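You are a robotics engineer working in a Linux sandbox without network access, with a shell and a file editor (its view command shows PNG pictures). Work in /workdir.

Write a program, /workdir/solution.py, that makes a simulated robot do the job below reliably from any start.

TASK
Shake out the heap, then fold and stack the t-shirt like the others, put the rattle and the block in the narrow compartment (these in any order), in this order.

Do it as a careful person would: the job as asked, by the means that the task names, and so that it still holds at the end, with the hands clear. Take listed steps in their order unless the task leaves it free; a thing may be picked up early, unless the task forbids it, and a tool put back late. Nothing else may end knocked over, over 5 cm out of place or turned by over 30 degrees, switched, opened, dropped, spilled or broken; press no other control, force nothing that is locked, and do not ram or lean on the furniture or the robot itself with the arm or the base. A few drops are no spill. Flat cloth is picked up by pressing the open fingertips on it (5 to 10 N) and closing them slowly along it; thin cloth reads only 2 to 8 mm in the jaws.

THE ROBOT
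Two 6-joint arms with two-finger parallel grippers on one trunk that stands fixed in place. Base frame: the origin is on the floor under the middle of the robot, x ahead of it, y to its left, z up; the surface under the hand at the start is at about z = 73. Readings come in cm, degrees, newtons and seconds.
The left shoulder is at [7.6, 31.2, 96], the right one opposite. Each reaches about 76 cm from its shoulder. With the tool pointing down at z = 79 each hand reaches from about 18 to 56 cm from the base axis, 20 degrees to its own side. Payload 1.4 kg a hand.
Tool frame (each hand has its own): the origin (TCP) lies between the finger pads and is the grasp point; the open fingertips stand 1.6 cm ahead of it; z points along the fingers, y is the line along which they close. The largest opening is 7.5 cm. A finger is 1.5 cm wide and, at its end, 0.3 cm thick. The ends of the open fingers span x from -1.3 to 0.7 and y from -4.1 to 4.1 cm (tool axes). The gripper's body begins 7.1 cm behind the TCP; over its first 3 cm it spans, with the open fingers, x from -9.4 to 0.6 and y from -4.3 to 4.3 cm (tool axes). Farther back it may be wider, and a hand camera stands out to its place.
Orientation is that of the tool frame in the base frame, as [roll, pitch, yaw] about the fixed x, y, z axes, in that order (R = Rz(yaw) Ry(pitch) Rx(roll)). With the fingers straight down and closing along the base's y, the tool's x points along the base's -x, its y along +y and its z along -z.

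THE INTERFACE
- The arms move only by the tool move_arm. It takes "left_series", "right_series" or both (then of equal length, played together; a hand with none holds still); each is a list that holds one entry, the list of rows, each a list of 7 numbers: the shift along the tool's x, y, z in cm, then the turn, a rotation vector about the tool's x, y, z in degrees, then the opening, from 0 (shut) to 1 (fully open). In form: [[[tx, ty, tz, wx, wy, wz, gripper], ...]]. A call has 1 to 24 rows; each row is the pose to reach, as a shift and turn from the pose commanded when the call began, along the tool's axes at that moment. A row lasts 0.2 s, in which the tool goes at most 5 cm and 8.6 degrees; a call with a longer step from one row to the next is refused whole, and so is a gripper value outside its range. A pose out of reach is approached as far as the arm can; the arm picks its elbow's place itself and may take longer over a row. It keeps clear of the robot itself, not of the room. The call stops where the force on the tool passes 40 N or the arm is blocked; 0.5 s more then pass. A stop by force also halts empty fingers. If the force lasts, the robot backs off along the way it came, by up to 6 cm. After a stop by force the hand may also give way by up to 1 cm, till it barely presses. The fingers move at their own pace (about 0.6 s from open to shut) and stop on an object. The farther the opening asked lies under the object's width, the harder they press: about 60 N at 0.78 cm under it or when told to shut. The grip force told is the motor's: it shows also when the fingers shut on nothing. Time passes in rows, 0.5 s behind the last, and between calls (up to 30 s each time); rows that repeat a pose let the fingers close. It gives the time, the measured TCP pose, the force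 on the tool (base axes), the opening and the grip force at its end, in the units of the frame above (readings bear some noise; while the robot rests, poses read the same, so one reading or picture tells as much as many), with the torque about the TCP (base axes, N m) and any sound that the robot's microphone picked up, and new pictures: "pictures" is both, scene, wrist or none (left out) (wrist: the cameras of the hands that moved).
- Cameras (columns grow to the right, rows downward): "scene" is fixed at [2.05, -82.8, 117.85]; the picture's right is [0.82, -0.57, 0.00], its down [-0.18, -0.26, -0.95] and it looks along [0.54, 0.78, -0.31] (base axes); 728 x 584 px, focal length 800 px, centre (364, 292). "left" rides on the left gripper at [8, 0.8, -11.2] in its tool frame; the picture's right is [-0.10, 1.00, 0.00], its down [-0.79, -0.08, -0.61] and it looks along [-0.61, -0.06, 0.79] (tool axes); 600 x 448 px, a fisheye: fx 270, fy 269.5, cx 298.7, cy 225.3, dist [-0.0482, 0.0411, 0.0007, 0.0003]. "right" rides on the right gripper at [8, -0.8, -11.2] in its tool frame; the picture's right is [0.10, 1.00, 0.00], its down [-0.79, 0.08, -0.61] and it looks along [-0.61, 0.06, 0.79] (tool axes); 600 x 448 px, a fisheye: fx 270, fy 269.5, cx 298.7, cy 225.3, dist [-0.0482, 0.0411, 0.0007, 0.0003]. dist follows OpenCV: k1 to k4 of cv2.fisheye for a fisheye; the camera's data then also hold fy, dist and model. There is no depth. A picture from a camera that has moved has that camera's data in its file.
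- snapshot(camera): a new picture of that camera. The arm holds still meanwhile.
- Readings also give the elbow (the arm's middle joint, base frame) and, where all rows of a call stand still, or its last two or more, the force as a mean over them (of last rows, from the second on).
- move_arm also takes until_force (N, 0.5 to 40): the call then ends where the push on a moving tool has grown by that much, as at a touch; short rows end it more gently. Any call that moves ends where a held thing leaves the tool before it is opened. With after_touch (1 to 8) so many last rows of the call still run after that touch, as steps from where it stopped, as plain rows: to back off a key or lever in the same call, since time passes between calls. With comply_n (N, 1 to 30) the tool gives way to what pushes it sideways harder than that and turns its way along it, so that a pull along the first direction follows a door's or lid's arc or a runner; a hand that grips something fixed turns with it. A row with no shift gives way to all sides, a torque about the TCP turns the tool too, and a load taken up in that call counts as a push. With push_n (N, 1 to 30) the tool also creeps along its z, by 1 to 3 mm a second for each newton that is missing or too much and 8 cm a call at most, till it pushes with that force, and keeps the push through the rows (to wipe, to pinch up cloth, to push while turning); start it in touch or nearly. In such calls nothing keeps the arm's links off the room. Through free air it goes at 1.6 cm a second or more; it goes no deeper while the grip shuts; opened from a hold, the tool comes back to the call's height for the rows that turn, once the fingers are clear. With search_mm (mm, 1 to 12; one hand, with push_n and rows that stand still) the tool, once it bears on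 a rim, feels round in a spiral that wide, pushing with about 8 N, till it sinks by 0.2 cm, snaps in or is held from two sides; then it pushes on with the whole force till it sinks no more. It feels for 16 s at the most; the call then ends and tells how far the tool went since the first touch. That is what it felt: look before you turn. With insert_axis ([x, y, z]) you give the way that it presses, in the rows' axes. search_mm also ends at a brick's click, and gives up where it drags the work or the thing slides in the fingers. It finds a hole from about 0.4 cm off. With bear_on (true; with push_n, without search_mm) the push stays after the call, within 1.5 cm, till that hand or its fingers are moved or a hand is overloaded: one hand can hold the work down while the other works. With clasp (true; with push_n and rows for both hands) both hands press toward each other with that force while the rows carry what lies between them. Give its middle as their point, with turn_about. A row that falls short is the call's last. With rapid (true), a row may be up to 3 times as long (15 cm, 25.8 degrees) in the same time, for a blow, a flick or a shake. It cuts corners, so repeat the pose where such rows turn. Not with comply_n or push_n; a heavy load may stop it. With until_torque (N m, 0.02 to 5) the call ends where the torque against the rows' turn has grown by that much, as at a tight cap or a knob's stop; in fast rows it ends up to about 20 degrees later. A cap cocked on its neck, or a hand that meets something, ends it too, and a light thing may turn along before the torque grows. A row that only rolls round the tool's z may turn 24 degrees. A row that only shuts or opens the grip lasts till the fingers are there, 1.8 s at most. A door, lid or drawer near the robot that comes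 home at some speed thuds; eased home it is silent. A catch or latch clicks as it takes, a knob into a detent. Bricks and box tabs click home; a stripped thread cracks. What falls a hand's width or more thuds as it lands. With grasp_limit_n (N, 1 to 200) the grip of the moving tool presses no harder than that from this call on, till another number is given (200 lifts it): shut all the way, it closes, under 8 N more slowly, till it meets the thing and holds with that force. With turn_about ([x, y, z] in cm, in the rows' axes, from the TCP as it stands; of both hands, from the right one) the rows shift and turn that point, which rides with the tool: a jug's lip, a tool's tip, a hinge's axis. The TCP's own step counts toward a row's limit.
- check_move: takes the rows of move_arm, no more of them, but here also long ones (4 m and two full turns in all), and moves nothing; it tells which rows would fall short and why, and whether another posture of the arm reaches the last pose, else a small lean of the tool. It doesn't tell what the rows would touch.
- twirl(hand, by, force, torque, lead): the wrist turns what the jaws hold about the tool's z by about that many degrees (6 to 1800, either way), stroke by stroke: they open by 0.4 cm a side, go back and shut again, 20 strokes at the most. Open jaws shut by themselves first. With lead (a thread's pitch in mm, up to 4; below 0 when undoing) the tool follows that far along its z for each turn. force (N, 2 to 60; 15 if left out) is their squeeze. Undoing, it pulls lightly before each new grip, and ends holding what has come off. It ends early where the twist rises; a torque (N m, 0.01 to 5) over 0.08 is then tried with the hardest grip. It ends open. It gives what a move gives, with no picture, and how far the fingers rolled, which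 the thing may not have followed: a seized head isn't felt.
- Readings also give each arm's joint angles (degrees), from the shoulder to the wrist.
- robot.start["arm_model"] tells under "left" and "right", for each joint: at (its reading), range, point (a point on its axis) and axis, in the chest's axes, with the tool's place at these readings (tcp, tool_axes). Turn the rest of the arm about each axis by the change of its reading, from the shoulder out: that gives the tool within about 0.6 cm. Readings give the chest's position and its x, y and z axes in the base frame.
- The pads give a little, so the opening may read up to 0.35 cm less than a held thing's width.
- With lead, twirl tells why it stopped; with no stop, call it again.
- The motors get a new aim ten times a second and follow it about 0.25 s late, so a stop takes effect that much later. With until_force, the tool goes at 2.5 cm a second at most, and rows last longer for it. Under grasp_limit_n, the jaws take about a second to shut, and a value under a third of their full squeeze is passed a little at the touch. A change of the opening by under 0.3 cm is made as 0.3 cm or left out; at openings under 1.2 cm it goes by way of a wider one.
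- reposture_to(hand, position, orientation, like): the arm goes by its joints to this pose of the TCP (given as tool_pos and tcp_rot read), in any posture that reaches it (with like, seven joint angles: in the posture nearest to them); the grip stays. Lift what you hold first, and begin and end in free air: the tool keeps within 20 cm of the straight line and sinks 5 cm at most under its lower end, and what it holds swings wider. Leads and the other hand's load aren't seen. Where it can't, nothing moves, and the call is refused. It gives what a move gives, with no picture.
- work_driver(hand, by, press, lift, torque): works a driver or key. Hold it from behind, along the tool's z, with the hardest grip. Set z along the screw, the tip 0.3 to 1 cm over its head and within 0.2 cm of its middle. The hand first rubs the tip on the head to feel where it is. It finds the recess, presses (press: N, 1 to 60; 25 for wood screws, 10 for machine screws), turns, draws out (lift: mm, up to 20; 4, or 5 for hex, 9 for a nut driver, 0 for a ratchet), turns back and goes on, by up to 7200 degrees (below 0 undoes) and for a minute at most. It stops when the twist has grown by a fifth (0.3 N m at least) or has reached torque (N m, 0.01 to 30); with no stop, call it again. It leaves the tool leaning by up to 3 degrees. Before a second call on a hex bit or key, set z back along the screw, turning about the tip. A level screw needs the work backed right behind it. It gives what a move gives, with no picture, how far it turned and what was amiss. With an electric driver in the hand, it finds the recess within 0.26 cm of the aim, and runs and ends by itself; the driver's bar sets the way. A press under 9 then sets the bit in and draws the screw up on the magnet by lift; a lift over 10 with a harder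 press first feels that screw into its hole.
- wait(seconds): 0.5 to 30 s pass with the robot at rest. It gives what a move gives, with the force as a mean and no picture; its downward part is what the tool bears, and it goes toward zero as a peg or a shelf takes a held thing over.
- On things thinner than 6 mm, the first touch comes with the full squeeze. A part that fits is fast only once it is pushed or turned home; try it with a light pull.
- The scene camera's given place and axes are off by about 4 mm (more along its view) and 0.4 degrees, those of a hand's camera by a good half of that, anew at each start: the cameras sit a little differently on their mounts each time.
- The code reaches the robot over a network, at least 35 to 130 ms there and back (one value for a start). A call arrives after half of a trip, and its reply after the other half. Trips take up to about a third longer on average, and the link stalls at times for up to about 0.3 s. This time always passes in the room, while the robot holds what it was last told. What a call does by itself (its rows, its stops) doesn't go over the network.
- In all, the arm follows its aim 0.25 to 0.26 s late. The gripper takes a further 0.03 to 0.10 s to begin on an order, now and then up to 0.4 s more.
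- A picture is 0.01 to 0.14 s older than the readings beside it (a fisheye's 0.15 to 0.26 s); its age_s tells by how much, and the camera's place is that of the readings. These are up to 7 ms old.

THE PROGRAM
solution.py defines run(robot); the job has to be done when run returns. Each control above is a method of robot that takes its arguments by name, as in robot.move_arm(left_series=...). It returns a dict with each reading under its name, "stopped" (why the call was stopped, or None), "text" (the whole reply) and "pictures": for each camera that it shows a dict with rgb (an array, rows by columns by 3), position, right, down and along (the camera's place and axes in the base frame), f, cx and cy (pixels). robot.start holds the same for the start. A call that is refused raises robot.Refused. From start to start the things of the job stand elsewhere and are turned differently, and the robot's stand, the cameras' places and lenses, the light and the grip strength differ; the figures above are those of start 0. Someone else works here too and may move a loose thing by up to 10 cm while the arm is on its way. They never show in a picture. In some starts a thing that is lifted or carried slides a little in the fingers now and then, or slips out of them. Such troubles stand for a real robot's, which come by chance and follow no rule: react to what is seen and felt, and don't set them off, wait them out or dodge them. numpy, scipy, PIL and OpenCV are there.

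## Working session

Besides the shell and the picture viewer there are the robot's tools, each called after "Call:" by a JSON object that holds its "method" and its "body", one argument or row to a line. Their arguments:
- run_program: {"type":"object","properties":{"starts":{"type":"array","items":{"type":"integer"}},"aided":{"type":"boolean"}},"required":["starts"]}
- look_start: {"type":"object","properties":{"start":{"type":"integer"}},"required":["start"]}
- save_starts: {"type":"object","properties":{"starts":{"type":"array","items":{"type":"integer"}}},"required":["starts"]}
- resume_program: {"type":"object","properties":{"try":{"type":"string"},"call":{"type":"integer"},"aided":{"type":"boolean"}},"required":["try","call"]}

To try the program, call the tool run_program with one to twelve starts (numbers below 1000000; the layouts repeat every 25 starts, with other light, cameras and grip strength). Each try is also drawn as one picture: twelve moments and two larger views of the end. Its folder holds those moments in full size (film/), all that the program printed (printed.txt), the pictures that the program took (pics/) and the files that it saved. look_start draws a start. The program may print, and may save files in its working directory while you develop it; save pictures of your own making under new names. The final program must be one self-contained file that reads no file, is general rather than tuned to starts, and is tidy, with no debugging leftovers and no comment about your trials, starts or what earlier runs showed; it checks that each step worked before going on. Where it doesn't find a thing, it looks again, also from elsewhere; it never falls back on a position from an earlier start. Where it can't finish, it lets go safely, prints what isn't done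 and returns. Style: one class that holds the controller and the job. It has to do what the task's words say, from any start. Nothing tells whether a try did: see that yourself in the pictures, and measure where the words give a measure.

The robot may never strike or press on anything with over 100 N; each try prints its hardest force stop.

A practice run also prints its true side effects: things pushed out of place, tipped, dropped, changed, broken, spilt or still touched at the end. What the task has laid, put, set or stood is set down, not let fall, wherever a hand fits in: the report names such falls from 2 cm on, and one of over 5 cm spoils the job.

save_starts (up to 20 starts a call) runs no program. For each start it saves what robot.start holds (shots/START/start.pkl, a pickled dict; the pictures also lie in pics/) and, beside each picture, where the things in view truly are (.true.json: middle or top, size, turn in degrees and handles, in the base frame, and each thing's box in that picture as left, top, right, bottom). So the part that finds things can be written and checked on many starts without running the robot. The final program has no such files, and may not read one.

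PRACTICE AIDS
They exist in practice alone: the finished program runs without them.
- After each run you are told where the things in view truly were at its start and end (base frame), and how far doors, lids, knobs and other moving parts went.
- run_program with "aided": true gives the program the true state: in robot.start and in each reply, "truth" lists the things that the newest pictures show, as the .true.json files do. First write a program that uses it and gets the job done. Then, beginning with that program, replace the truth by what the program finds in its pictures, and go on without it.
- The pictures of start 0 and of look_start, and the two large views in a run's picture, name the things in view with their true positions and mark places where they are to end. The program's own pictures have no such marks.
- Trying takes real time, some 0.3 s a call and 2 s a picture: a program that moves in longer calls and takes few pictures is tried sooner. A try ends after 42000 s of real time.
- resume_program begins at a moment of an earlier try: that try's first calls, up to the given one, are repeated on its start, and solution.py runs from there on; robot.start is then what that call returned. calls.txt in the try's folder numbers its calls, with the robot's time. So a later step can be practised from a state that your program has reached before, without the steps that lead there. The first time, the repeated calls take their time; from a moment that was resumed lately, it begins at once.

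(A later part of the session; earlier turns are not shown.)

```bash
cd /workdir/dev; wc -l s/*.py wrap.py; cat s/p1.py
```

```text
  511 s/p1.py
  256 s/p2.py
  531 s/p3.py
   42 wrap.py
 1340 total
"""Shake out, fold and stack a baby t-shirt, then put a rattle and a block in the tray.

Lengths are in cm and angles in degrees, in the base frame. A hand's pose is the
point between its fingertips together with the rotation matrix of its tool frame.
"""
from types import SimpleNamespace

import cv2
import numpy as np
from scipy.optimize import least_squares
from scipy.spatial.transform import Rotation

HANDS = ("left", "right")
SIDE = {"left": 1, "right": -1}
OTHER = {"left": "right", "right": "left"}
UP = np.array([0, 0, 1.0])
FAR = 999 * UP
DOWN = np.diag([-1.0, 1.0, -1.0])

# The robot. Points on a hand are given in tool axes, from its fingertips.
ROOT = {hand: np.array([6.0, 30.0 * SIDE[hand], 96.0]) for hand in HANDS}
JOINT_LOW = np.array([-145.0, -85, 5, -85, -84, -115])
JOINT_HIGH = np.array([145.0, 115, 170, 85, 84, 115])
TCP = np.array([0.3, 0, -1.6])
WRIST = np.array([-4.1, 0, -18.23])
HAND_BALLS = np.array([[-8.1, 2.5, -8.9], [-8.1, -2.5, -8.9], [-4.1, 3.2, -10.6], [-4.1, -3.2, -10.6],
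                       [-4.1, 0, -14.1], [-4.1, 0, -18.6], [8.8, 0, -13.4]])
BALL_RADII = np.array([1.3, 1.3, 2.2, 2.2, 3.2, 3.5, 1.5, 3.7, 4.5, 5, 5, 5])
BEAM = (np.array([4.0, 0, 83]), np.eye(3), np.array([12.0, 44, 3]))
BEAM_OUTLINE = (BEAM[0], np.array([1.0, 0, 0]), 2 * BEAM[2])
JAWS = 7.5
NO_ROOM = 450

# The things. Flat sizes are (depth away from the robot, width).
TABLE_Z, RIM_Z, PILE_Z = 73.0, 75.6, 77.4
TABLE_SIZE = np.array([52.0, 120.0])
TRAY_SIZE = np.array([34.5, 25.0])
PILE_SIZE = np.array([19.9, 18.0])
PILE_IN_TRAY, COMPARTMENT_IN_TRAY = -4.9, 12.9
MIDDLE_Z = {"rattle": 74.6, "block": 74.9, "heap": 75.0, "pile": PILE_Z}
TOYS = ("rattle", "block")
TOY_SIZE = {"rattle": np.array([11.4, 3.8, 3.3]), "block": np.array([3.8, 3.8, 3.8])}
TOY_IN_COMPARTMENT = {"rattle": 3.9, "block": -6.4}
HALF_SHIRT = np.array([(0, 0), (7, 0), (14.6, 0), (14.6, 8), (14.6, 16), (20, 22.8), (22, 30.3), (13, 35), (4.8, 38.5)])
SHIRT = np.vstack([HALF_SHIRT, HALF_SHIRT[::-1] * [-1, 1]])

# The plan view on which pictures are measured.
CELLS_PER_CM = 4
GRID = np.stack(np.meshgrid(np.arange(-40, 120, 1 / CELLS_PER_CM), np.arange(-120, 100, 1 / CELLS_PER_CM),
                            [0], indexing="ij"), -1)[:, :, 0].astype(np.float32)


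def unit(v):
    return v / (np.linalg.norm(v, axis=-1, keepdims=True) + 1e-12)


def length(v):
    """Horizontal length."""
    return np.hypot(v[..., 0], v[..., 1])


def azimuth(v):
    return np.degrees(np.arctan2(v[..., 1], v[..., 0]))


def toward(angle):
    """Horizontal unit vector with this azimuth."""
    angle = np.radians(angle)
    return np.stack([np.cos(angle), np.sin(angle), 0 * angle], -1)


def left_of(v):
    return np.cross(UP, v)


def at(point, z):
    """The same point at another height."""
    return point * np.array([1, 1, 0]) + z * UP


def wrap(angle, period=360):
    return (angle + period / 2) % period - period / 2


def turn(axes, *angles):
    """Rotation matrices for turns about fixed axes, one after the other."""
    angles = np.stack(np.broadcast_arrays(*angles), -1)
    turns = Rotation.from_euler(axes, angles.reshape(-1, len(axes)), degrees=True)
    return turns.as_matrix().reshape(*angles.shape[:-1], 3, 3)


def about(vector):
    return Rotation.from_rotvec(vector, degrees=True).as_matrix()


def rotation_vector(matrix):
    return Rotation.from_matrix(matrix).as_rotvec(degrees=True)


def tool(yaw, lean, spin=0):
    """Fingers down, spun about themselves, then leaning toward the azimuth yaw."""
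    return turn("zyz", spin, -np.asarray(lean), yaw) @ DOWN


def combinations(*choices):
    return [axis.ravel() for axis in np.meshgrid(*choices, indexing="ij")]


def spot(frame, right, ahead, z=TABLE_Z):
    """A point given in a flat frame, which is a pair of origin and direction ahead."""
    origin, along = frame
    return at(origin + np.asarray(ahead)[..., None] * along - np.asarray(right)[..., None] * left_of(along), z)


def within(frame, points):
    """How far points lie to the right and ahead in a flat frame."""
    origin, along = frame
    return (origin - points) @ left_of(along), (points - origin) @ along


def ring(middle, radius):
    return middle + radius * toward(np.arange(0, 360, 45))


def corners(middle, along, size):
    """Corners of a flat rectangle, in order round it."""
    return np.array([middle + (along * i * size[0] + left_of(along) * j * size[1]) / 2
                     for i, j in ((1, 1), (1, -1), (-1, -1), (-1, 1))])


def outside(points, middle, along, size):
    """How far points lie outside a flat rectangle; negative inside it."""
    x = np.abs(((points - middle) * along).sum(-1)) - size[0] / 2
    y = np.abs(((points - middle) * left_of(along)).sum(-1)) - size[1] / 2
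    return np.hypot(np.maximum(x, 0), np.maximum(y, 0)) + np.minimum(np.maximum(x, y), 0)


def farthest(points, direction, band=0.5):
    """The middle of a shape's outermost end in a direction."""
    direction = unit(direction)
    reach = points @ direction
    middle = points[reach > reach.max() - band].mean(0)
    return middle + direction * (reach.max() - middle @ direction)


def strain(margins):
    """A cost that grows fast as any of the margins, in cm, runs out."""
    return np.exp(-np.array(margins) / 2).sum(0)


def hover(tips, rots):
    """Where a hand waits before a grip, with the thing in its camera's view."""
    return tips - 6 * rots[..., 2] + 4 * UP


def forward(q):
    """Pose of an ideal arm's hand, from the arm's root."""
    q2, q3, q4 = np.radians(np.cumsum(q[1:4]) - [0, 90, 180])
    out = 2 + 26.4 * np.sin(q2) + 24.5 * np.cos(q3) + 6 * np.sin(q3) - 7.4 * np.sin(q4)
    up = 26.4 * np.cos(q2) - 24.5 * np.sin(q3) + 6 * np.cos(q3) - 7.4 * np.cos(q4)
    rot = turn("yz", np.degrees(q4), q[0]) @ turn("zx", q[5], q[4]) @ DOWN
    return toward(q[0]) * out + UP * up - rot @ WRIST, rot


def inverse(tips, rots):
    """Joint angles of an ideal arm for a stack of poses, and whether the arm is long enough."""
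    wrist = tips + rots @ WRIST
    yaw = np.arctan2(wrist[:, 1], wrist[:, 0])
    c, s, m = np.cos(yaw)[:, None], np.sin(yaw)[:, None], rots @ DOWN
    out, side, up = c * m[:, 0] + s * m[:, 1], c * m[:, 1] - s * m[:, 0], m[:, 2]
    pitch = np.arctan2(out[:, 2], up[:, 2])
    roll, spin = np.arcsin(np.clip(-side[:, 2], -1, 1)), np.arctan2(side[:, 0], side[:, 1])
    r, z = length(wrist) - 2 + 7.4 * np.sin(pitch), wrist[:, 2] + 7.4 * np.cos(pitch)
    upper, lower = 26.4, np.hypot(24.5, 6)
    stretch = (r * r + z * z - upper ** 2 - lower ** 2) / (2 * upper * lower)
    bend = np.arccos(np.clip(stretch, -1, 1))
    q2 = np.arctan2(r, z) - np.arctan2(lower * np.sin(bend), upper + lower * np.cos(bend))
    q3 = bend + np.arctan2(6, 24.5)
    q = np.degrees(np.stack([yaw, q2, q3, wrap(pitch - q2 - q3 + np.pi, 2 * np.pi), roll, spin], 1))
    return q, (np.abs(stretch) < 0.975) & (length(wrist) > 11)


def sag(q):
    """How far the joints give under the arm's weight, which their readings don't show."""
    q = np.radians(q.T)
    return np.array([0 * q[0], 0.7 * np.sin(q[1]), 0 * q[2], np.sin(q[1] + q[2] + q[3]),
                     -0.6 * np.sin(q[4]), 0 * q[5]]).T


def arm_balls(tips, rots, q):
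    """Middles of the balls that cover a hand and its forearm, from the arm's root."""
    out, q2 = toward(q[:, 0]), np.radians(q[:, 1:2])
    pitch = np.radians(q[:, 1:4].sum(1, keepdims=True) - 180)
    wrist = tips + rots @ WRIST
    joint = wrist + 7.4 * (np.sin(pitch) * out + np.cos(pitch) * UP)
    motor = wrist + 5.3 * (np.cos(pitch) * out - np.sin(pitch) * UP)
    elbow = (2 + 26.4 * np.sin(q2)) * out + 26.4 * np.cos(q2) * UP
    hand = np.atleast_2d(tips)[:, None] + HAND_BALLS @ rots.transpose(0, 2, 1)
    arm = np.stack([motor, joint, (2 * joint + elbow) / 3, (joint + 2 * elbow) / 3, elbow], 1)
    return np.concatenate([hand, arm], 1)


def arms_gap(balls, others):
    """The least gap between two arms' balls."""
    squares = ((balls ** 2).sum(-1)[..., None] + (others ** 2).sum(-1)[..., None, :]
               - 2 * balls @ np.swapaxes(others, -1, -2))
    return (np.sqrt(np.abs(squares)) - BALL_RADII[:, None] - BALL_RADII).min((-2, -1))


def lens(picture, angle):
    """Distance from a picture's centre, in focal lengths, at which a ray at this angle (rad) lands."""
    if "dist" not in picture:
        return np.tan(np.minimum(angle, 1.4))
    return angle * np.polyval([*picture["dist"][::-1], 1], angle * angle)


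def to_pixels(picture, rays):
    off = length(rays) + 1e-9
    scale = picture["f"] * lens(picture, np.arctan2(off, rays[..., 2])) / off
    return (rays[..., :2] * scale[..., None] + [picture["cx"], picture["cy"]]).astype(np.float32)


def to_rays(picture, pixels):
    off = (pixels - np.array([picture["cx"], picture["cy"]])) / picture["f"]
    angles = np.linspace(0, 1.4, 200)
    angle = np.interp(length(off), lens(picture, angles), angles)[..., None]
    return np.concatenate([unit(off) * np.sin(angle), np.cos(angle)], -1)


def commonest(values, low, high):
    counts, edges = np.histogram(values, 60, (low, high))
    return edges[np.convolve(counts, np.hanning(9), "same").argmax():][:2].mean()


def morph(mask, operation, radius):
    disc = cv2.getStructuringElement(cv2.MORPH_ELLIPSE, (2 * radius + 1,) * 2)
    return cv2.morphologyEx(mask.astype(np.uint8), operation, disc) > 0


def outlines(mask):
    """The outlines of a mask's patches, the largest first."""
    found = cv2.findContours(mask.astype(np.uint8), cv2.RETR_EXTERNAL, cv2.CHAIN_APPROX_NONE)[0]
    return [outline[:, 0] for outline in sorted(found, key=cv2.contourArea, reverse=True)]


def filled(shape, patches):
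    return cv2.drawContours(np.zeros(shape, np.uint8), patches, -1, 1, -1) > 0


def centroid(outline):
    """Middle and area of a flat outline."""
    moments = cv2.moments(outline[:, :2].astype(np.float32))
    area = moments["m00"] + 1e-9
    return np.array([moments["m10"] / area, moments["m01"] / area, outline[0, 2]]), area


def fit_rectangle(evidence, size, around, angles):
    """Middle and direction of the rectangle, near a point, across whose edges evidence falls off most."""
    steps = np.arange(-0.85 * max(size), 0.85 * max(size), 1 / CELLS_PER_CM)
    near = np.hypot(steps, steps[:, None]) < 0.3 * max(size)
    fits = []
    for angle in angles:
        along, across = toward(angle), toward(angle + 90)
        first = (around + steps[0] * (along + across) - GRID[0, 0]) * CELLS_PER_CM
        turned = cv2.warpAffine(evidence.astype(np.float32), np.c_[across, along, first][1::-1],
                                (len(steps),) * 2, flags=cv2.INTER_LINEAR | cv2.WARP_INVERSE_MAP)
        inner, exact, outer = (cv2.boxFilter(turned, -1, [int(side * CELLS_PER_CM) | 1 for side in size[::-1] + more],
                                             normalize=False, borderType=cv2.BORDER_CONSTANT) for more in (-6, 0, 6))
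        score = cv2.GaussianBlur(2.05 * exact - inner - outer, (0, 0), 2) * near
        i, j = np.unravel_index(score.argmax(), score.shape)
        fits.append((score[i, j], at(around, 0) + steps[i] * along + steps[j] * across, along))
    return max(fits, key=lambda fit: fit[0])[1:]


class GiftPacker:
    """The controller and the job. A step that finds it has failed raises RuntimeError."""

    def __init__(self, robot):
        self.robot = robot
        self.reading = robot.start
        self.aim = {hand: self.read_pose(hand) for hand in HANDS}
        self.opening = {hand: min(1.0, self.width(hand) / JAWS) for hand in HANDS}
        self.joint_error = {hand: np.zeros(6) for hand in HANDS}
        self.root = dict(ROOT)
        self.mount = {hand: self.camera_mount(hand) for hand in HANDS}
        self.table = None
        self.tray = None
        self.toys = {}
        self.stacked = False
        self.deviations = turn("zxy", *combinations(range(-90, 91, 15), range(-45, 46, 15), range(-98, 43, 7)))

    # ---- The arms ----

    def read_pose(self, hand):
        rot = turn("xyz", *self.reading[hand + "_tcp_rot"])
        return self.reading[hand + "_tool_pos"] - rot @ TCP, rot

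    def width(self, hand):
        return self.reading[hand + "_grip_width"]

    def joints(self, hand, measured=False):
        tip, rot = self.read_pose(hand) if measured else self.aim[hand]
        return inverse(tip - ROOT[hand], rot[None])[0][0]

    def pose(self, hand, q=None):
        """Where a hand truly is at these joint readings (by default, the commanded ones)."""
        q = self.joints(hand) if q is None else q
        tip, rot = forward(q + self.joint_error[hand] + sag(q))
        return tip + self.root[hand], rot

    def measured(self, hand):
        return self.pose(hand, self.joints(hand, measured=True))[0]

    def room(self, hand, tips, rots):
        """For a stack of true poses: joint readings, the arm's balls, and their clearance."""
        true_q, reached = inverse(tips - self.root[hand], rots)
        q = true_q - self.joint_error[hand] - sag(true_q)
        balls = self.root[hand] + arm_balls(tips - self.root[hand], rots, true_q)
        gap = balls[..., 2] - TABLE_Z - 0.5
        boxes = [(*BEAM, 2.0)]
        if self.table is not None:
            gap = np.minimum(gap, self.from_wall(balls) - 1.0)
        if self.tray is not None:
            axes = turn("z", azimuth(self.tray[1]))
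            boxes += [(spot(self.tray, 0, 0), axes, [*TRAY_SIZE / 2, 3.5], 0.7),
                      (spot(self.tray, 0, PILE_IN_TRAY), axes, [*PILE_SIZE / 2, 4.5 + 3.5 * self.stacked], 0.7)]
        boxes += [(middle, turn("z", azimuth(along)), TOY_SIZE[name] / 2, 0.7) for name, (middle, along) in self.toys.items()]
        for middle, axes, half, margin in boxes:
            beyond = np.maximum(np.abs((balls - middle) @ axes) - half, 0)
            gap = np.minimum(gap, np.linalg.norm(beyond, axis=2) - margin)
        reached &= np.all((q >= JOINT_LOW) & (q <= JOINT_HIGH), 1)
        return q, balls, np.where(reached, (gap - BALL_RADII).min(1), -99.0)

    def from_wall(self, points):
        return (self.table[0] - points) @ self.table[1] + TABLE_SIZE[0] / 2

    def balls(self, hand):
        tip, rot = self.pose(hand)
        return self.room(hand, tip, rot[None])[1][0]

    def postures(self, hand, poses, others):
        """Joint readings and balls along poses, whose rotations may bend to stay in reach and clear."""
        last, total, trail = self.joints(hand)[None], np.zeros(1), []
        for (tip, rot), other in zip(poses, others):
            heading = turn("z", azimuth(tip - ROOT[hand]))
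            rots = heading @ self.deviations @ (heading.T @ rot)
            q, balls, gap = self.room(hand, tip, rots)
            if gap.max() < -1.5:
                raise RuntimeError(f"the {hand} arm has no room at {np.round(tip)}")
            off = 3 - np.einsum("nij,ij->n", rots, rot)
            cost = off + 100 * np.minimum(gap, 0) ** 2 + np.minimum(arms_gap(balls, other) - 4, 0) ** 2 * 5
            if len(trail) == len(poses) - 1:
                cost += 20 * off + 20 * (off > 1e-6)
            best = np.argsort(cost)[:200]
            moves = total + 4 * (np.radians(q[best, None] - last) ** 2).sum(2)
            trail.append((q[best], balls[best], moves.argmin(1)))
            last, total = q[best], moves.min(1) + cost[best]
        choice, chosen = total.argmin(), []
        for q, balls, before in reversed(trail):
            chosen.insert(0, (q[choice], balls[choice]))
            choice = before[choice]
        return [np.array(column) for column in zip(*chosen)]

    def send(self, rows, **options):
        """Command each hand's list of poses, as they are read. Returns whether all were reached."""
        count = len(next(iter(rows.values())))
        for first in range(0, count, 24):
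            series = {}
            for hand, poses in rows.items():
                tip0, rot0 = self.aim[hand]
                series[hand + "_series"] = [[
                    np.r_[rot0.T @ (tip + rot @ TCP - tip0) - TCP, rotation_vector(rot0.T @ rot),
                          self.opening[hand]].tolist() for tip, rot in poses[first:first + 24]]]
            self.reading = self.robot.move_arm(**series, **options)
            cut = self.reading["stopped"] or any("out of reach" in key for key in self.reading)
            for hand, poses in rows.items():
                self.aim[hand] = self.read_pose(hand) if cut else poses[first:first + 24][-1]
            if self.reading["stopped"]:
                raise RuntimeError(f"a move was stopped: {self.reading['stopped']}")
            if cut:
                return False
        return True

    def drive(self, courses, step, swivel=8.0):
        """Go through joint readings, by at most step cm and swivel degrees a row."""
        courses = {hand: np.vstack([self.joints(hand), q]) for hand, q in courses.items()}
        marks = np.arange(len(next(iter(courses.values()))))

        def poses(hand, times):
            between = np.array([np.interp(times, marks, joint) for joint in courses[hand].T]).T
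            return [(ROOT[hand] + tip, rot) for tip, rot in map(forward, between)]

        times, need = np.linspace(0, marks[-1], 6 * marks[-1] + 1), 1e-6
        for hand in courses:
            tips, rots = map(np.array, zip(*poses(hand, times)))
            swivels = rotation_vector(rots[1:] @ rots[:-1].transpose(0, 2, 1))
            need = np.maximum(need, np.linalg.norm([np.diff(tips, axis=0) / step, swivels / swivel], axis=2).max(0))
        rows = np.r_[0, np.cumsum(need)]
        times = np.interp(np.linspace(0, rows[-1], int(np.ceil(rows[-1])) + 1)[1:], rows, times)
        if not self.send({hand: poses(hand, times) for hand in courses}):
            if swivel < 3:
                raise RuntimeError("an arm could not follow its way")
            nearest = sum(np.abs(q - self.joints(hand)).sum(1) for hand, q in courses.items()).argmin()
            self.drive({hand: q[min(nearest + 1, marks[-1]):] for hand, q in courses.items()}, step * 0.6, swivel * 0.6)

    def trace(self, stations, step=4.5):
        """Move in straight lines through stations, each a dict of the hands' true poses."""
        last = {hand: self.pose(hand) for hand in stations[0]}
        dense = {hand: [] for hand in last}
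        for station in stations:
            changes = {hand: (tip - last[hand][0], rotation_vector(rot @ last[hand][1].T))
                       for hand, (tip, rot) in station.items()}
            count = 1 + int(max(np.linalg.norm([shift / 7, swivel / 25], axis=1).max()
                                for shift, swivel in changes.values()))
            for hand, (shift, swivel) in changes.items():
                dense[hand] += [(self.within_reach(hand, last[hand][0] + shift * t), about(swivel * t) @ last[hand][1])
                                for t in np.arange(1, count + 1) / count]
            last = station
        order = sorted(dense, key=lambda hand: -max(length(tip - ROOT[hand]) for tip, _ in dense[hand]))
        others = [self.balls(OTHER[order[0]]) + FAR * (len(order) - 1)] * len(dense[order[0]])
        courses = {}
        for hand in order + order[:len(order) - 1]:
            courses[hand], others = self.postures(hand, dense[hand], others)
        self.drive(courses, step)

    def within_reach(self, hand, tip):
        if self.table is not None:
            tip = tip - self.table[1] * max(0, 2 - self.from_wall(tip))
        out = at(tip - self.root[hand], 0)
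        return tip - unit(out) * max(0, length(out) - np.interp(tip[2], [74, 90, 105, 115], [72.5, 76, 76, 73.5]))

    def travel(self, goals):
        """Go to poses in free air, joint by joint and over what lies between; where arms cross, one leads."""
        ends = {hand: (self.joints(hand), self.postures(hand, [goal], [self.balls(hand) + FAR])[0][0])
                for hand, goal in goals.items()}
        count = 1 + int(max(np.abs(b - a).max() for a, b in ends.values()) / 18)
        for lead in (0, 0.9, -0.9, 0):
            stations = [{} for _ in range(count)]
            for hand, (a, b) in ends.items():
                start, end = self.pose(hand, a)[0], self.pose(hand, b)[0]
                clear = min(91, min(start[2], end[2]) + length(end - start))
                for station, t in zip(stations, np.arange(1, count + 1) / count):
                    tip, rot = self.pose(hand, a + (b - a) * (t + lead * SIDE[hand] * t * (1 - t)))
                    station[hand] = at(tip, max(tip[2], clear * (t < 1))), rot
            gaps = [arms_gap(*(self.room(hand, tip, rot[None])[1][0] for hand, (tip, rot) in station.items()))
                    for station in stations if len(station) == 2]
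            if not gaps or min(gaps) >= min(7, gaps[0], gaps[-1]):
                break
        self.trace(stations)

    def reach(self, goals):
        """Travel to goals, with a hand that has none out of the way."""
        idle = [hand for hand in HANDS
                if hand not in goals and np.linalg.norm(self.pose(hand)[0] - self.rest(hand)[0]) > 5]
        if goals or idle:
            self.travel({**goals, **{hand: self.rest(hand) for hand in idle}})

    @staticmethod
    def rest(hand):
        return ROOT[hand] + 22 * toward(25 * SIDE[hand]) + 7 * UP, tool(25 * SIDE[hand], 20)

    def shift(self, hands, *offsets, step=4.0):
        """Move hands through offsets from where they are, as far as possible without turning them."""
        poses = {hand: self.pose(hand) for hand in hands}
        self.trace([{hand: (tip + offset, rot) for hand, (tip, rot) in poses.items()} for offset in offsets], step)

    def jaws(self, hands, opening):
        self.opening.update({hand: opening for hand in hands})
        self.send({hand: [self.aim[hand]] for hand in hands})


    def settle(self, tips):
        """Make up for the soft joints, so that the fingertips rest where they should."""
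        self.trace([{hand: (self.pose(hand)[0] + np.clip(tip - self.measured(hand), -1.2, 1.2), self.pose(hand)[1])
                     for hand, tip in tips.items()}])

    def crowding(self, hand, points, rots):
        """For each rotation, a cost that rises with a twisted wrist and with lack of room at the points."""
        rooms = [self.room(hand, point, rots) for point in points]
        return 0.1 * np.abs(rooms[0][0][:, 5]) - 100 * np.minimum(np.min([gap for _, _, gap in rooms], 0), 0)

    def choose(self, options):
        """Given each hand's (points, rotations, costs), the best rotations with the arms apart, and their cost."""
        costs, rots, balls = [], [], []
        for hand, (points, candidates, cost) in options.items():
            cost = cost + self.crowding(hand, points, candidates)
            best = np.argsort(cost)[np.unique(np.geomspace(1, max(1, np.sum(cost < 400)), 200).astype(int)) - 1]
            costs.append(cost[best])
            rots.append(candidates[best])
            balls.append([self.room(hand, point, candidates[best])[1] for point in points])
        total = costs[0]
        if len(options) == 2:
            gap = np.min([arms_gap(mine[:, None], other) for mine, other in zip(*balls)], 0)
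            total = costs[0][:, None] + costs[1] + 30 * np.maximum(4 - gap, 0)
        chosen = np.unravel_index(total.argmin(), total.shape)
        return {hand: candidates[i] for hand, candidates, i in zip(options, rots, chosen)}, total.min()

    def bent(self, hand, points, rot, hinge):
        """Options for a hand that holds cloth: near a rotation, turning about the hinge rather than twisting it."""
        heading = turn("z", azimuth(points[0] - ROOT[hand]))
        turns = heading @ self.deviations @ heading.T
        twist = np.degrees(np.arccos(np.clip(turns @ hinge @ hinge, -1, 1)))
        return points, turns @ rot, twist ** 2 / 50 + 0.3 * np.linalg.norm(rotation_vector(turns), axis=1)

    @staticmethod
    def level(point, closing, slack, lean):
        """Options for a hand whose jaws are to close level, about along the azimuth closing."""
        side, off, leans = combinations((90, -90), range(-slack, slack + 1, 5), range(-30, 43, 4))
        cost = 0.5 * np.abs(leans - lean) + 60 * (off / max(slack, 1)) ** 2
        return [point, point + 7 * UP], tool(closing + side + off, leans), cost
```

```bash
cd /workdir/dev; cat s/p2.py
```

```text
    # ---- Seeing ----

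    def camera_mount(self, hand):
        """The place and axes of a hand's camera, in tool axes."""
        picture, (tip, rot) = self.reading["pictures"][hand], self.read_pose(hand)
        return (picture["position"] - tip) @ rot, np.array([picture[key] for key in ("right", "down", "along")]) @ rot

    def camera(self, view):
        (eye, axes), (tip, rot) = self.mount[view.hand], self.pose(view.hand, view.joints)
        return tip + rot @ eye, axes @ rot.T

    def on_plane(self, view, pixels, z):
        eye, axes = self.camera(view)
        rays = to_rays(view.picture, pixels) @ axes
        return eye + rays * (z - eye[2]) / np.minimum(rays[..., 2:], -1e-3)

    def from_above(self, view, z, *masks):
        """Masks of a picture on the plan view, for things at height z."""
        eye, axes = self.camera(view)
        pixels = to_pixels(view.picture, (GRID + np.float32(z * UP - eye)) @ np.float32(axes.T))
        return [cv2.remap(mask.astype(np.float32), pixels, None, cv2.INTER_LINEAR) > 0.5 for mask in masks]

    def unhidden(self, view, pixels):
        """The part of a picture in which neither the hand nor the robot's beam is in the way."""
        free = np.ones(pixels.shape[:2], np.uint8)
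        eye, axes = self.mount[view.hand]
        free[length(pixels - [view.picture["cx"], view.picture["cy"]]) > 290] = 0
        free[296:, 100:500] = 0
        for side in (1, -1):
            finger = np.array([[x, side * (self.width(view.hand) / 2 + y), z]
                               for xs, ys, z in (((-1.2, 1.2), (-0.3, 0.7), 0.3), ((-9.3, 1.1), (-0.3, 3), -8.7))
                               for x in xs for y in ys])
            cv2.fillConvexPoly(free, cv2.convexHull(np.int32(to_pixels(view.picture, (finger - eye) @ axes.T))), 0)
        for z in (80, 83, 86):
            if z < self.camera(view)[0][2]:
                free[outside(self.on_plane(view, pixels, z), *BEAM_OUTLINE) < 1] = 0
        return free > 0

    def interpret(self, hand, picture):
        """Sort a picture's pixels by their colour against that of the table, which is grey."""
        view = SimpleNamespace(hand=hand, picture=picture, joints=self.joints(hand, measured=True))
        pixels = np.dstack(np.indices(picture["rgb"].shape[:2])[::-1])
        ground = self.on_plane(view, pixels, TABLE_Z)
        view.seen = self.unhidden(view, pixels)
        zone = view.seen & (length(ground) < 72 if self.table is None else outside(ground, *self.table, TABLE_SIZE) < 0)
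        zone = zone if zone.sum() > 500 else view.seen
        logs = np.log(cv2.GaussianBlur(picture["rgb"].astype(np.float32), (0, 0), 1.0) + 6)
        light, red, blue = logs[..., 1], logs[..., 0] - logs[..., 1], logs[..., 2] - logs[..., 1]
        green = -0.62 * red - 0.38 * blue
        lit = zone & (light > np.percentile(light[zone], 95) - 0.9) & (logs.min(2) < np.log(250))
        grey = lit & (np.abs(green - commonest(green[lit & (red - blue < 0.3)], -0.12, 0.075)) < 0.02)
        grey = grey & (red - blue < np.percentile((red - blue)[grey], 15) + 0.06) if grey.any() else zone
        view.brightness = np.exp(np.median(light[grey]))
        light, red, blue, green = (channel - np.median(channel[grey]) for channel in (light, red, blue, green))
        bright = view.seen & (light > -1.6)
        view.table = view.seen & (np.abs(red) < 0.06) & (np.abs(blue) < 0.06) & (np.abs(light + 0.15) < 0.5)
        view.warm = red - blue > 0.035
        view.cloth = bright & (green > 0.07) & (red < -0.02) & (blue < 0.1)
        view.blue = bright & (blue - red > 0.45) & (blue > 0.1)
        view.red = bright & (red > 0.3) & (red + blue > 0.05)
        view.wood = bright & (red > 0.08) & (blue < -0.17) & ~view.red
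        view.pink = bright & (red > 0.11) & (red + blue > 0.03) & (light > -0.6)
        return view

    def look(self, hands):
        """Fresh views from resting hands, taken again while one is badly exposed."""
        for _ in range(3):
            self.send({hand: [self.aim[hand]] for hand in hands}, pictures="wrist")
            views = [self.interpret(hand, self.reading["pictures"][hand]) for hand in hands]
            if all(45 < view.brightness < 215 for view in views):
                break
        return views

    def viewpoint(self, hand, points):
        """The cost and pose of a hand's steepest and closest free view of the points."""
        picture, (eye, axes) = self.robot.start["pictures"][hand], self.mount[hand]
        middle = (points.max(0) + points.min(0)) / 2
        heading = azimuth(middle - ROOT[hand])
        back, height, roll, spin = combinations(range(-16, 57, 8), range(20, 57, 4), range(-24, 25, 12), range(-120, 121, 15))
        eyes = middle - back[:, None] * toward(heading) + height[:, None] * UP
        rots = turn("z", heading) @ turn("xzy", roll, spin, -np.degrees(np.arctan2(back, height))) @ DOWN @ turn("y", 16)
        tips = eyes - rots @ eye
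        _, balls, gap = self.room(hand, tips, rots)
        blocked = (gap < 1) | (self.from_wall(tips) < 4) | (tips[:, 2] < 88)
        x, y = (to_pixels(picture, (points - eyes[:, None]) @ rots @ axes.T) - [picture["cx"], picture["cy"]]).T
        spare = np.min([y + 220, 285 - np.hypot(x, y), np.minimum(10 + 0.7 * np.abs(x), 70) - y], (0, 1))
        cost = (np.maximum(18 - spare, 0) + 30 * np.abs(back) / height + 0.3 * height
                + 0.1 * np.abs(roll) + 0.04 * np.abs(spin) + 1e3 * blocked)
        return cost.min(), (tips[cost.argmin()], rots[cost.argmin()])

    def view_of(self, points, hands=HANDS):
        options = {hand: self.viewpoint(hand, points) for hand in hands}
        hand = min(hands, key=lambda hand: options[hand][0])
        self.opening[hand] = 0.0
        self.reach({hand: options[hand][1]})
        return self.look([hand])[0]

    def survey(self, sweep=0):
        """Views over all that lies before the robot; another sweep looks from other places."""
        views = []
        self.opening = dict.fromkeys(HANDS, 0.0)
        for stop in (((10, 20), (35, 25)), ((-15, 30), (-5, 25)), ((-40, 25), (-35, 5))):
            self.travel({hand: (ROOT[hand] + 23 * toward(heading - 12 * sweep) + (12 - 4 * sweep) * UP,
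                                tool(heading - 12 * sweep, lean, 25 * sweep)) for hand, (heading, lean) in zip(HANDS, stop)})
            views += self.look(HANDS)
        return views

    def patches(self, view, mask, z, ground=None):
        """Outlines, at height z, of the patches that are wholly in view and lie on the given ground."""
        found = []
        for outline in outlines(mask)[:8]:
            patch = filled(mask.shape, [cv2.convexHull(outline)])
            ring = morph(patch, cv2.MORPH_DILATE, 7) & ~morph(patch, cv2.MORPH_DILATE, 3)
            inside = outline.min() > 1 and np.all(outline.max(0) < np.array(mask.shape[::-1]) - 2)
            whole = inside and len(outline) > 12 and view.seen[morph(patch, cv2.MORPH_DILATE, 2)].all()
            if whole and (ground is None or ground[ring].mean() > 0.35):
                found.append(self.on_plane(view, outline, z))
        return [outline for outline in found if self.table is None
                or outside(outline.mean(0), *self.table, TABLE_SIZE) < 2]

    def see_rattle(self, view, ground):
        """Middle and direction of the rattle, whose ends are two blue knobs."""
        knobs = map(centroid, self.patches(view, morph(view.blue, cv2.MORPH_CLOSE, 1), MIDDLE_Z["rattle"], ground))
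        knobs = [middle for middle, area in knobs if 4 < area < 60]
        pairs = [(a, b) for i, a in enumerate(knobs) for b in knobs[:i] if 5.5 < length(a - b) < 11.5]
        return next((((a + b) / 2, unit(a - b)) for a, b in pairs), None)

    def see_block(self, view, ground):
        """Middle and direction of the block: what its outline covers at both its foot and its top."""
        eye, z = self.camera(view)[0], MIDDLE_Z["block"]
        for outline in self.patches(view, morph(view.red, cv2.MORPH_CLOSE, 3), z, ground):
            foot, top = (cv2.convexHull(np.float32(outline + (eye - outline) * rise / (eye[2] - z))[:, :2].copy())
                         for rise in (-1.8, 1.8))
            area, square = cv2.intersectConvexConvex(foot, top)
            if 7 < area < 30:
                _, sides, angle = cv2.minAreaRect(square)
                if max(sides) < 1.7 * min(sides):
                    hull = cv2.convexHull(np.float32(outline[:, :2]), returnPoints=False)[:, 0]
                    return centroid(outline[hull])[0], toward(angle)
        return None

    def see_toys(self, view, ground):
        found = {"rattle": self.see_rattle(view, ground), "block": self.see_block(view, ground)}
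        return {name: toy for name, toy in found.items() if toy is not None}

    def landmarks(self, view):
        found = {name: toy[0] for name, toy in self.see_toys(view, view.table).items()}
        for name, mask in (("heap", view.cloth), ("pile", view.pink)):
            for middle, area in map(centroid, self.patches(view, morph(mask, cv2.MORPH_OPEN, 1), MIDDLE_Z[name])[:2]):
                if 180 < area < 520:
                    found[name] = middle
        return {name: middle for name, middle in found.items() if length(middle) < 110}

    def calibrate(self, views):
        """Find the joints' offsets that make all views agree on where the things lie."""
        sights = []
        for view in views:
            eye, axes = self.camera(view)
            sights.append({name: (middle, axes @ unit(middle - eye)) for name, middle in self.landmarks(view).items()})
        names = sorted({name for sight in sights for name in sight})
        guesses = [np.median([sight[name][0] for sight in sights if name in sight], 0) for name in names]
        usual = np.array([0.0, 45, 75, 60, 0, 0])
        spread = np.r_[[0.5, 0.7, 0.9, 2.7, 1.2, 2.0, 0.35, 0.3, 0.25] * 2, [20] * 2 * len(names)]

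        def misfit(scaled):
            x = scaled * spread
            for hand, errors in zip(HANDS, (x[:9], x[9:18])):
                self.joint_error[hand] = errors[:6]
                self.root[hand] = ROOT[hand] + errors[6:] + forward(usual)[0] - forward(usual + errors[:6] + sag(usual))[0]
            places = {name: guess + np.r_[shift, 0] for name, guess, shift in zip(names, guesses, x[18:].reshape(-1, 2))}
            misses = [scaled]
            for view, sight in zip(views, sights):
                eye, axes = self.camera(view)
                for name, (_, ray) in sight.items():
                    miss = np.degrees(axes @ unit(places[name] - eye) - ray) / (0.25 if name in TOYS else 0.5)
                    misses.append(miss / (1 + miss @ miss / 9) ** 0.4)
            return np.concatenate(misses)

        misfit(least_squares(misfit, np.zeros(len(spread)), ftol=1e-4, max_nfev=40).x)
        return dict(zip(names, guesses))

    def see_table(self, views, around):
        """Middle of the table and the direction of the wall behind it."""
        top = seen = 0
        for view in views:
            masks = self.from_above(view, TABLE_Z, view.table & ~view.warm | view.cloth | view.blue, view.seen)
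            top, seen = top + masks[0], seen + masks[1]
        evidence = (2 * top - seen) / np.maximum(seen, 1.5)
        rough = azimuth(fit_rectangle(evidence, TABLE_SIZE, around, range(-84, 85, 4))[1])
        return fit_rectangle(evidence, TABLE_SIZE, around, rough + np.arange(-3, 3.1, 0.5))

    def see_tray(self, views):
        """Middle of the tray and the direction of its narrow compartment, or None."""
        evidence = wood = pile = 0
        for view in views:
            body = morph(view.wood | view.pink | view.red, cv2.MORPH_OPEN, 1)
            foot, bare_foot = self.from_above(view, TABLE_Z, body, view.table)
            top, bare_top, wooden, soft = self.from_above(view, RIM_Z, body, view.table, view.wood, view.pink | view.cloth)
            evidence = evidence + 1.0 * (foot & top) - 1.0 * (bare_foot | bare_top)
            wood, pile = wood | wooden, pile | soft
        solid = morph((evidence > 0) & (outside(GRID, *self.table, TABLE_SIZE) < -0.5), cv2.MORPH_CLOSE, 3)
        body = filled(solid.shape, [cv2.convexHull(outline) for outline in outlines(solid)[:1]])
        wood, pile = GRID[body & (wood > 0)], GRID[body & (pile > 0)]
        if min(len(wood), len(pile)) < 40 * CELLS_PER_CM ** 2:
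            return None
        evidence = np.where(body & (evidence >= 0), 1.0, -1.0 * (evidence < 0) * ~morph(body, cv2.MORPH_ERODE, 8))
        rough = azimuth(wood.mean(0) - pile.mean(0))
        rough = azimuth(fit_rectangle(evidence, TRAY_SIZE, GRID[body].mean(0), rough + np.arange(-60, 61, 5))[1])
        return fit_rectangle(evidence, TRAY_SIZE, GRID[body].mean(0), rough + np.arange(-4, 4.1, 0.5))

    def see_cloth(self, view, z):
        """The points of the plan view that the shirt covers, taking its edges to lie at height z."""
        mask = morph(self.from_above(view, z, view.cloth)[0] & (outside(GRID, *self.table, TABLE_SIZE) < 2), cv2.MORPH_OPEN, 1)
        parts = outlines(mask)
        points = GRID[filled(mask.shape, [part for part in parts if cv2.contourArea(part) > 0.15 * cv2.contourArea(parts[0])])]
        if len(points) < 120 * CELLS_PER_CM ** 2:
            raise RuntimeError("the shirt is not in view")
        return points.astype(float)

    def see_pile(self, view):
        """Middle and direction of the pile's top shirt."""
        expected = spot(self.tray, 0, PILE_IN_TRAY), self.tray[1]
        pink, seen = self.from_above(view, PILE_Z, view.pink, view.seen)
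        evidence = (2.0 * pink - seen) * (outside(GRID, *expected, PILE_SIZE) < 6)
        if np.count_nonzero(evidence > 0) < 150 * CELLS_PER_CM ** 2:
            return expected
        return fit_rectangle(evidence, PILE_SIZE - 1, expected[0], azimuth(expected[1]) + np.arange(-8, 9, 2))

    def note_toys(self, views):
        """Remember where the toys lie on the table, each from the steepest view of it."""
        sights = [(length(toy[0] - self.camera(view)[0]), name, toy)
                  for view in views for name, toy in self.see_toys(view, view.table).items()]
        self.toys.update({name: toy for _, name, toy in sorted(sights, key=lambda sight: -sight[0])})

    def take_stock(self):
        """Calibrate the arms and find the table, the tray and the toys. Returns where the heap lies."""
        views = []
        for sweep in (0, 1, -1):
            views += self.survey(sweep)
            things = self.calibrate(views)
            if "heap" in things:
                self.table = self.see_table(views, things["heap"])
                self.tray = self.see_tray(views)
                self.note_toys(views)
            if self.tray is not None and len(self.toys) == len(TOYS):
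                break
        if self.tray is None:
            raise RuntimeError("the heap or the tray was not found")
        views.append(self.view_of(corners(*self.tray, TRAY_SIZE + 6) + RIM_Z * UP, ["right"]))
        views += [self.view_of(ring(things["heap"], 16), [hand]) for hand in HANDS[::-1]]
        heap = self.calibrate(views)["heap"]
        self.table = self.see_table(views, heap)
        self.tray = self.see_tray(views) or self.tray
        self.note_toys(views)
        return heap
```

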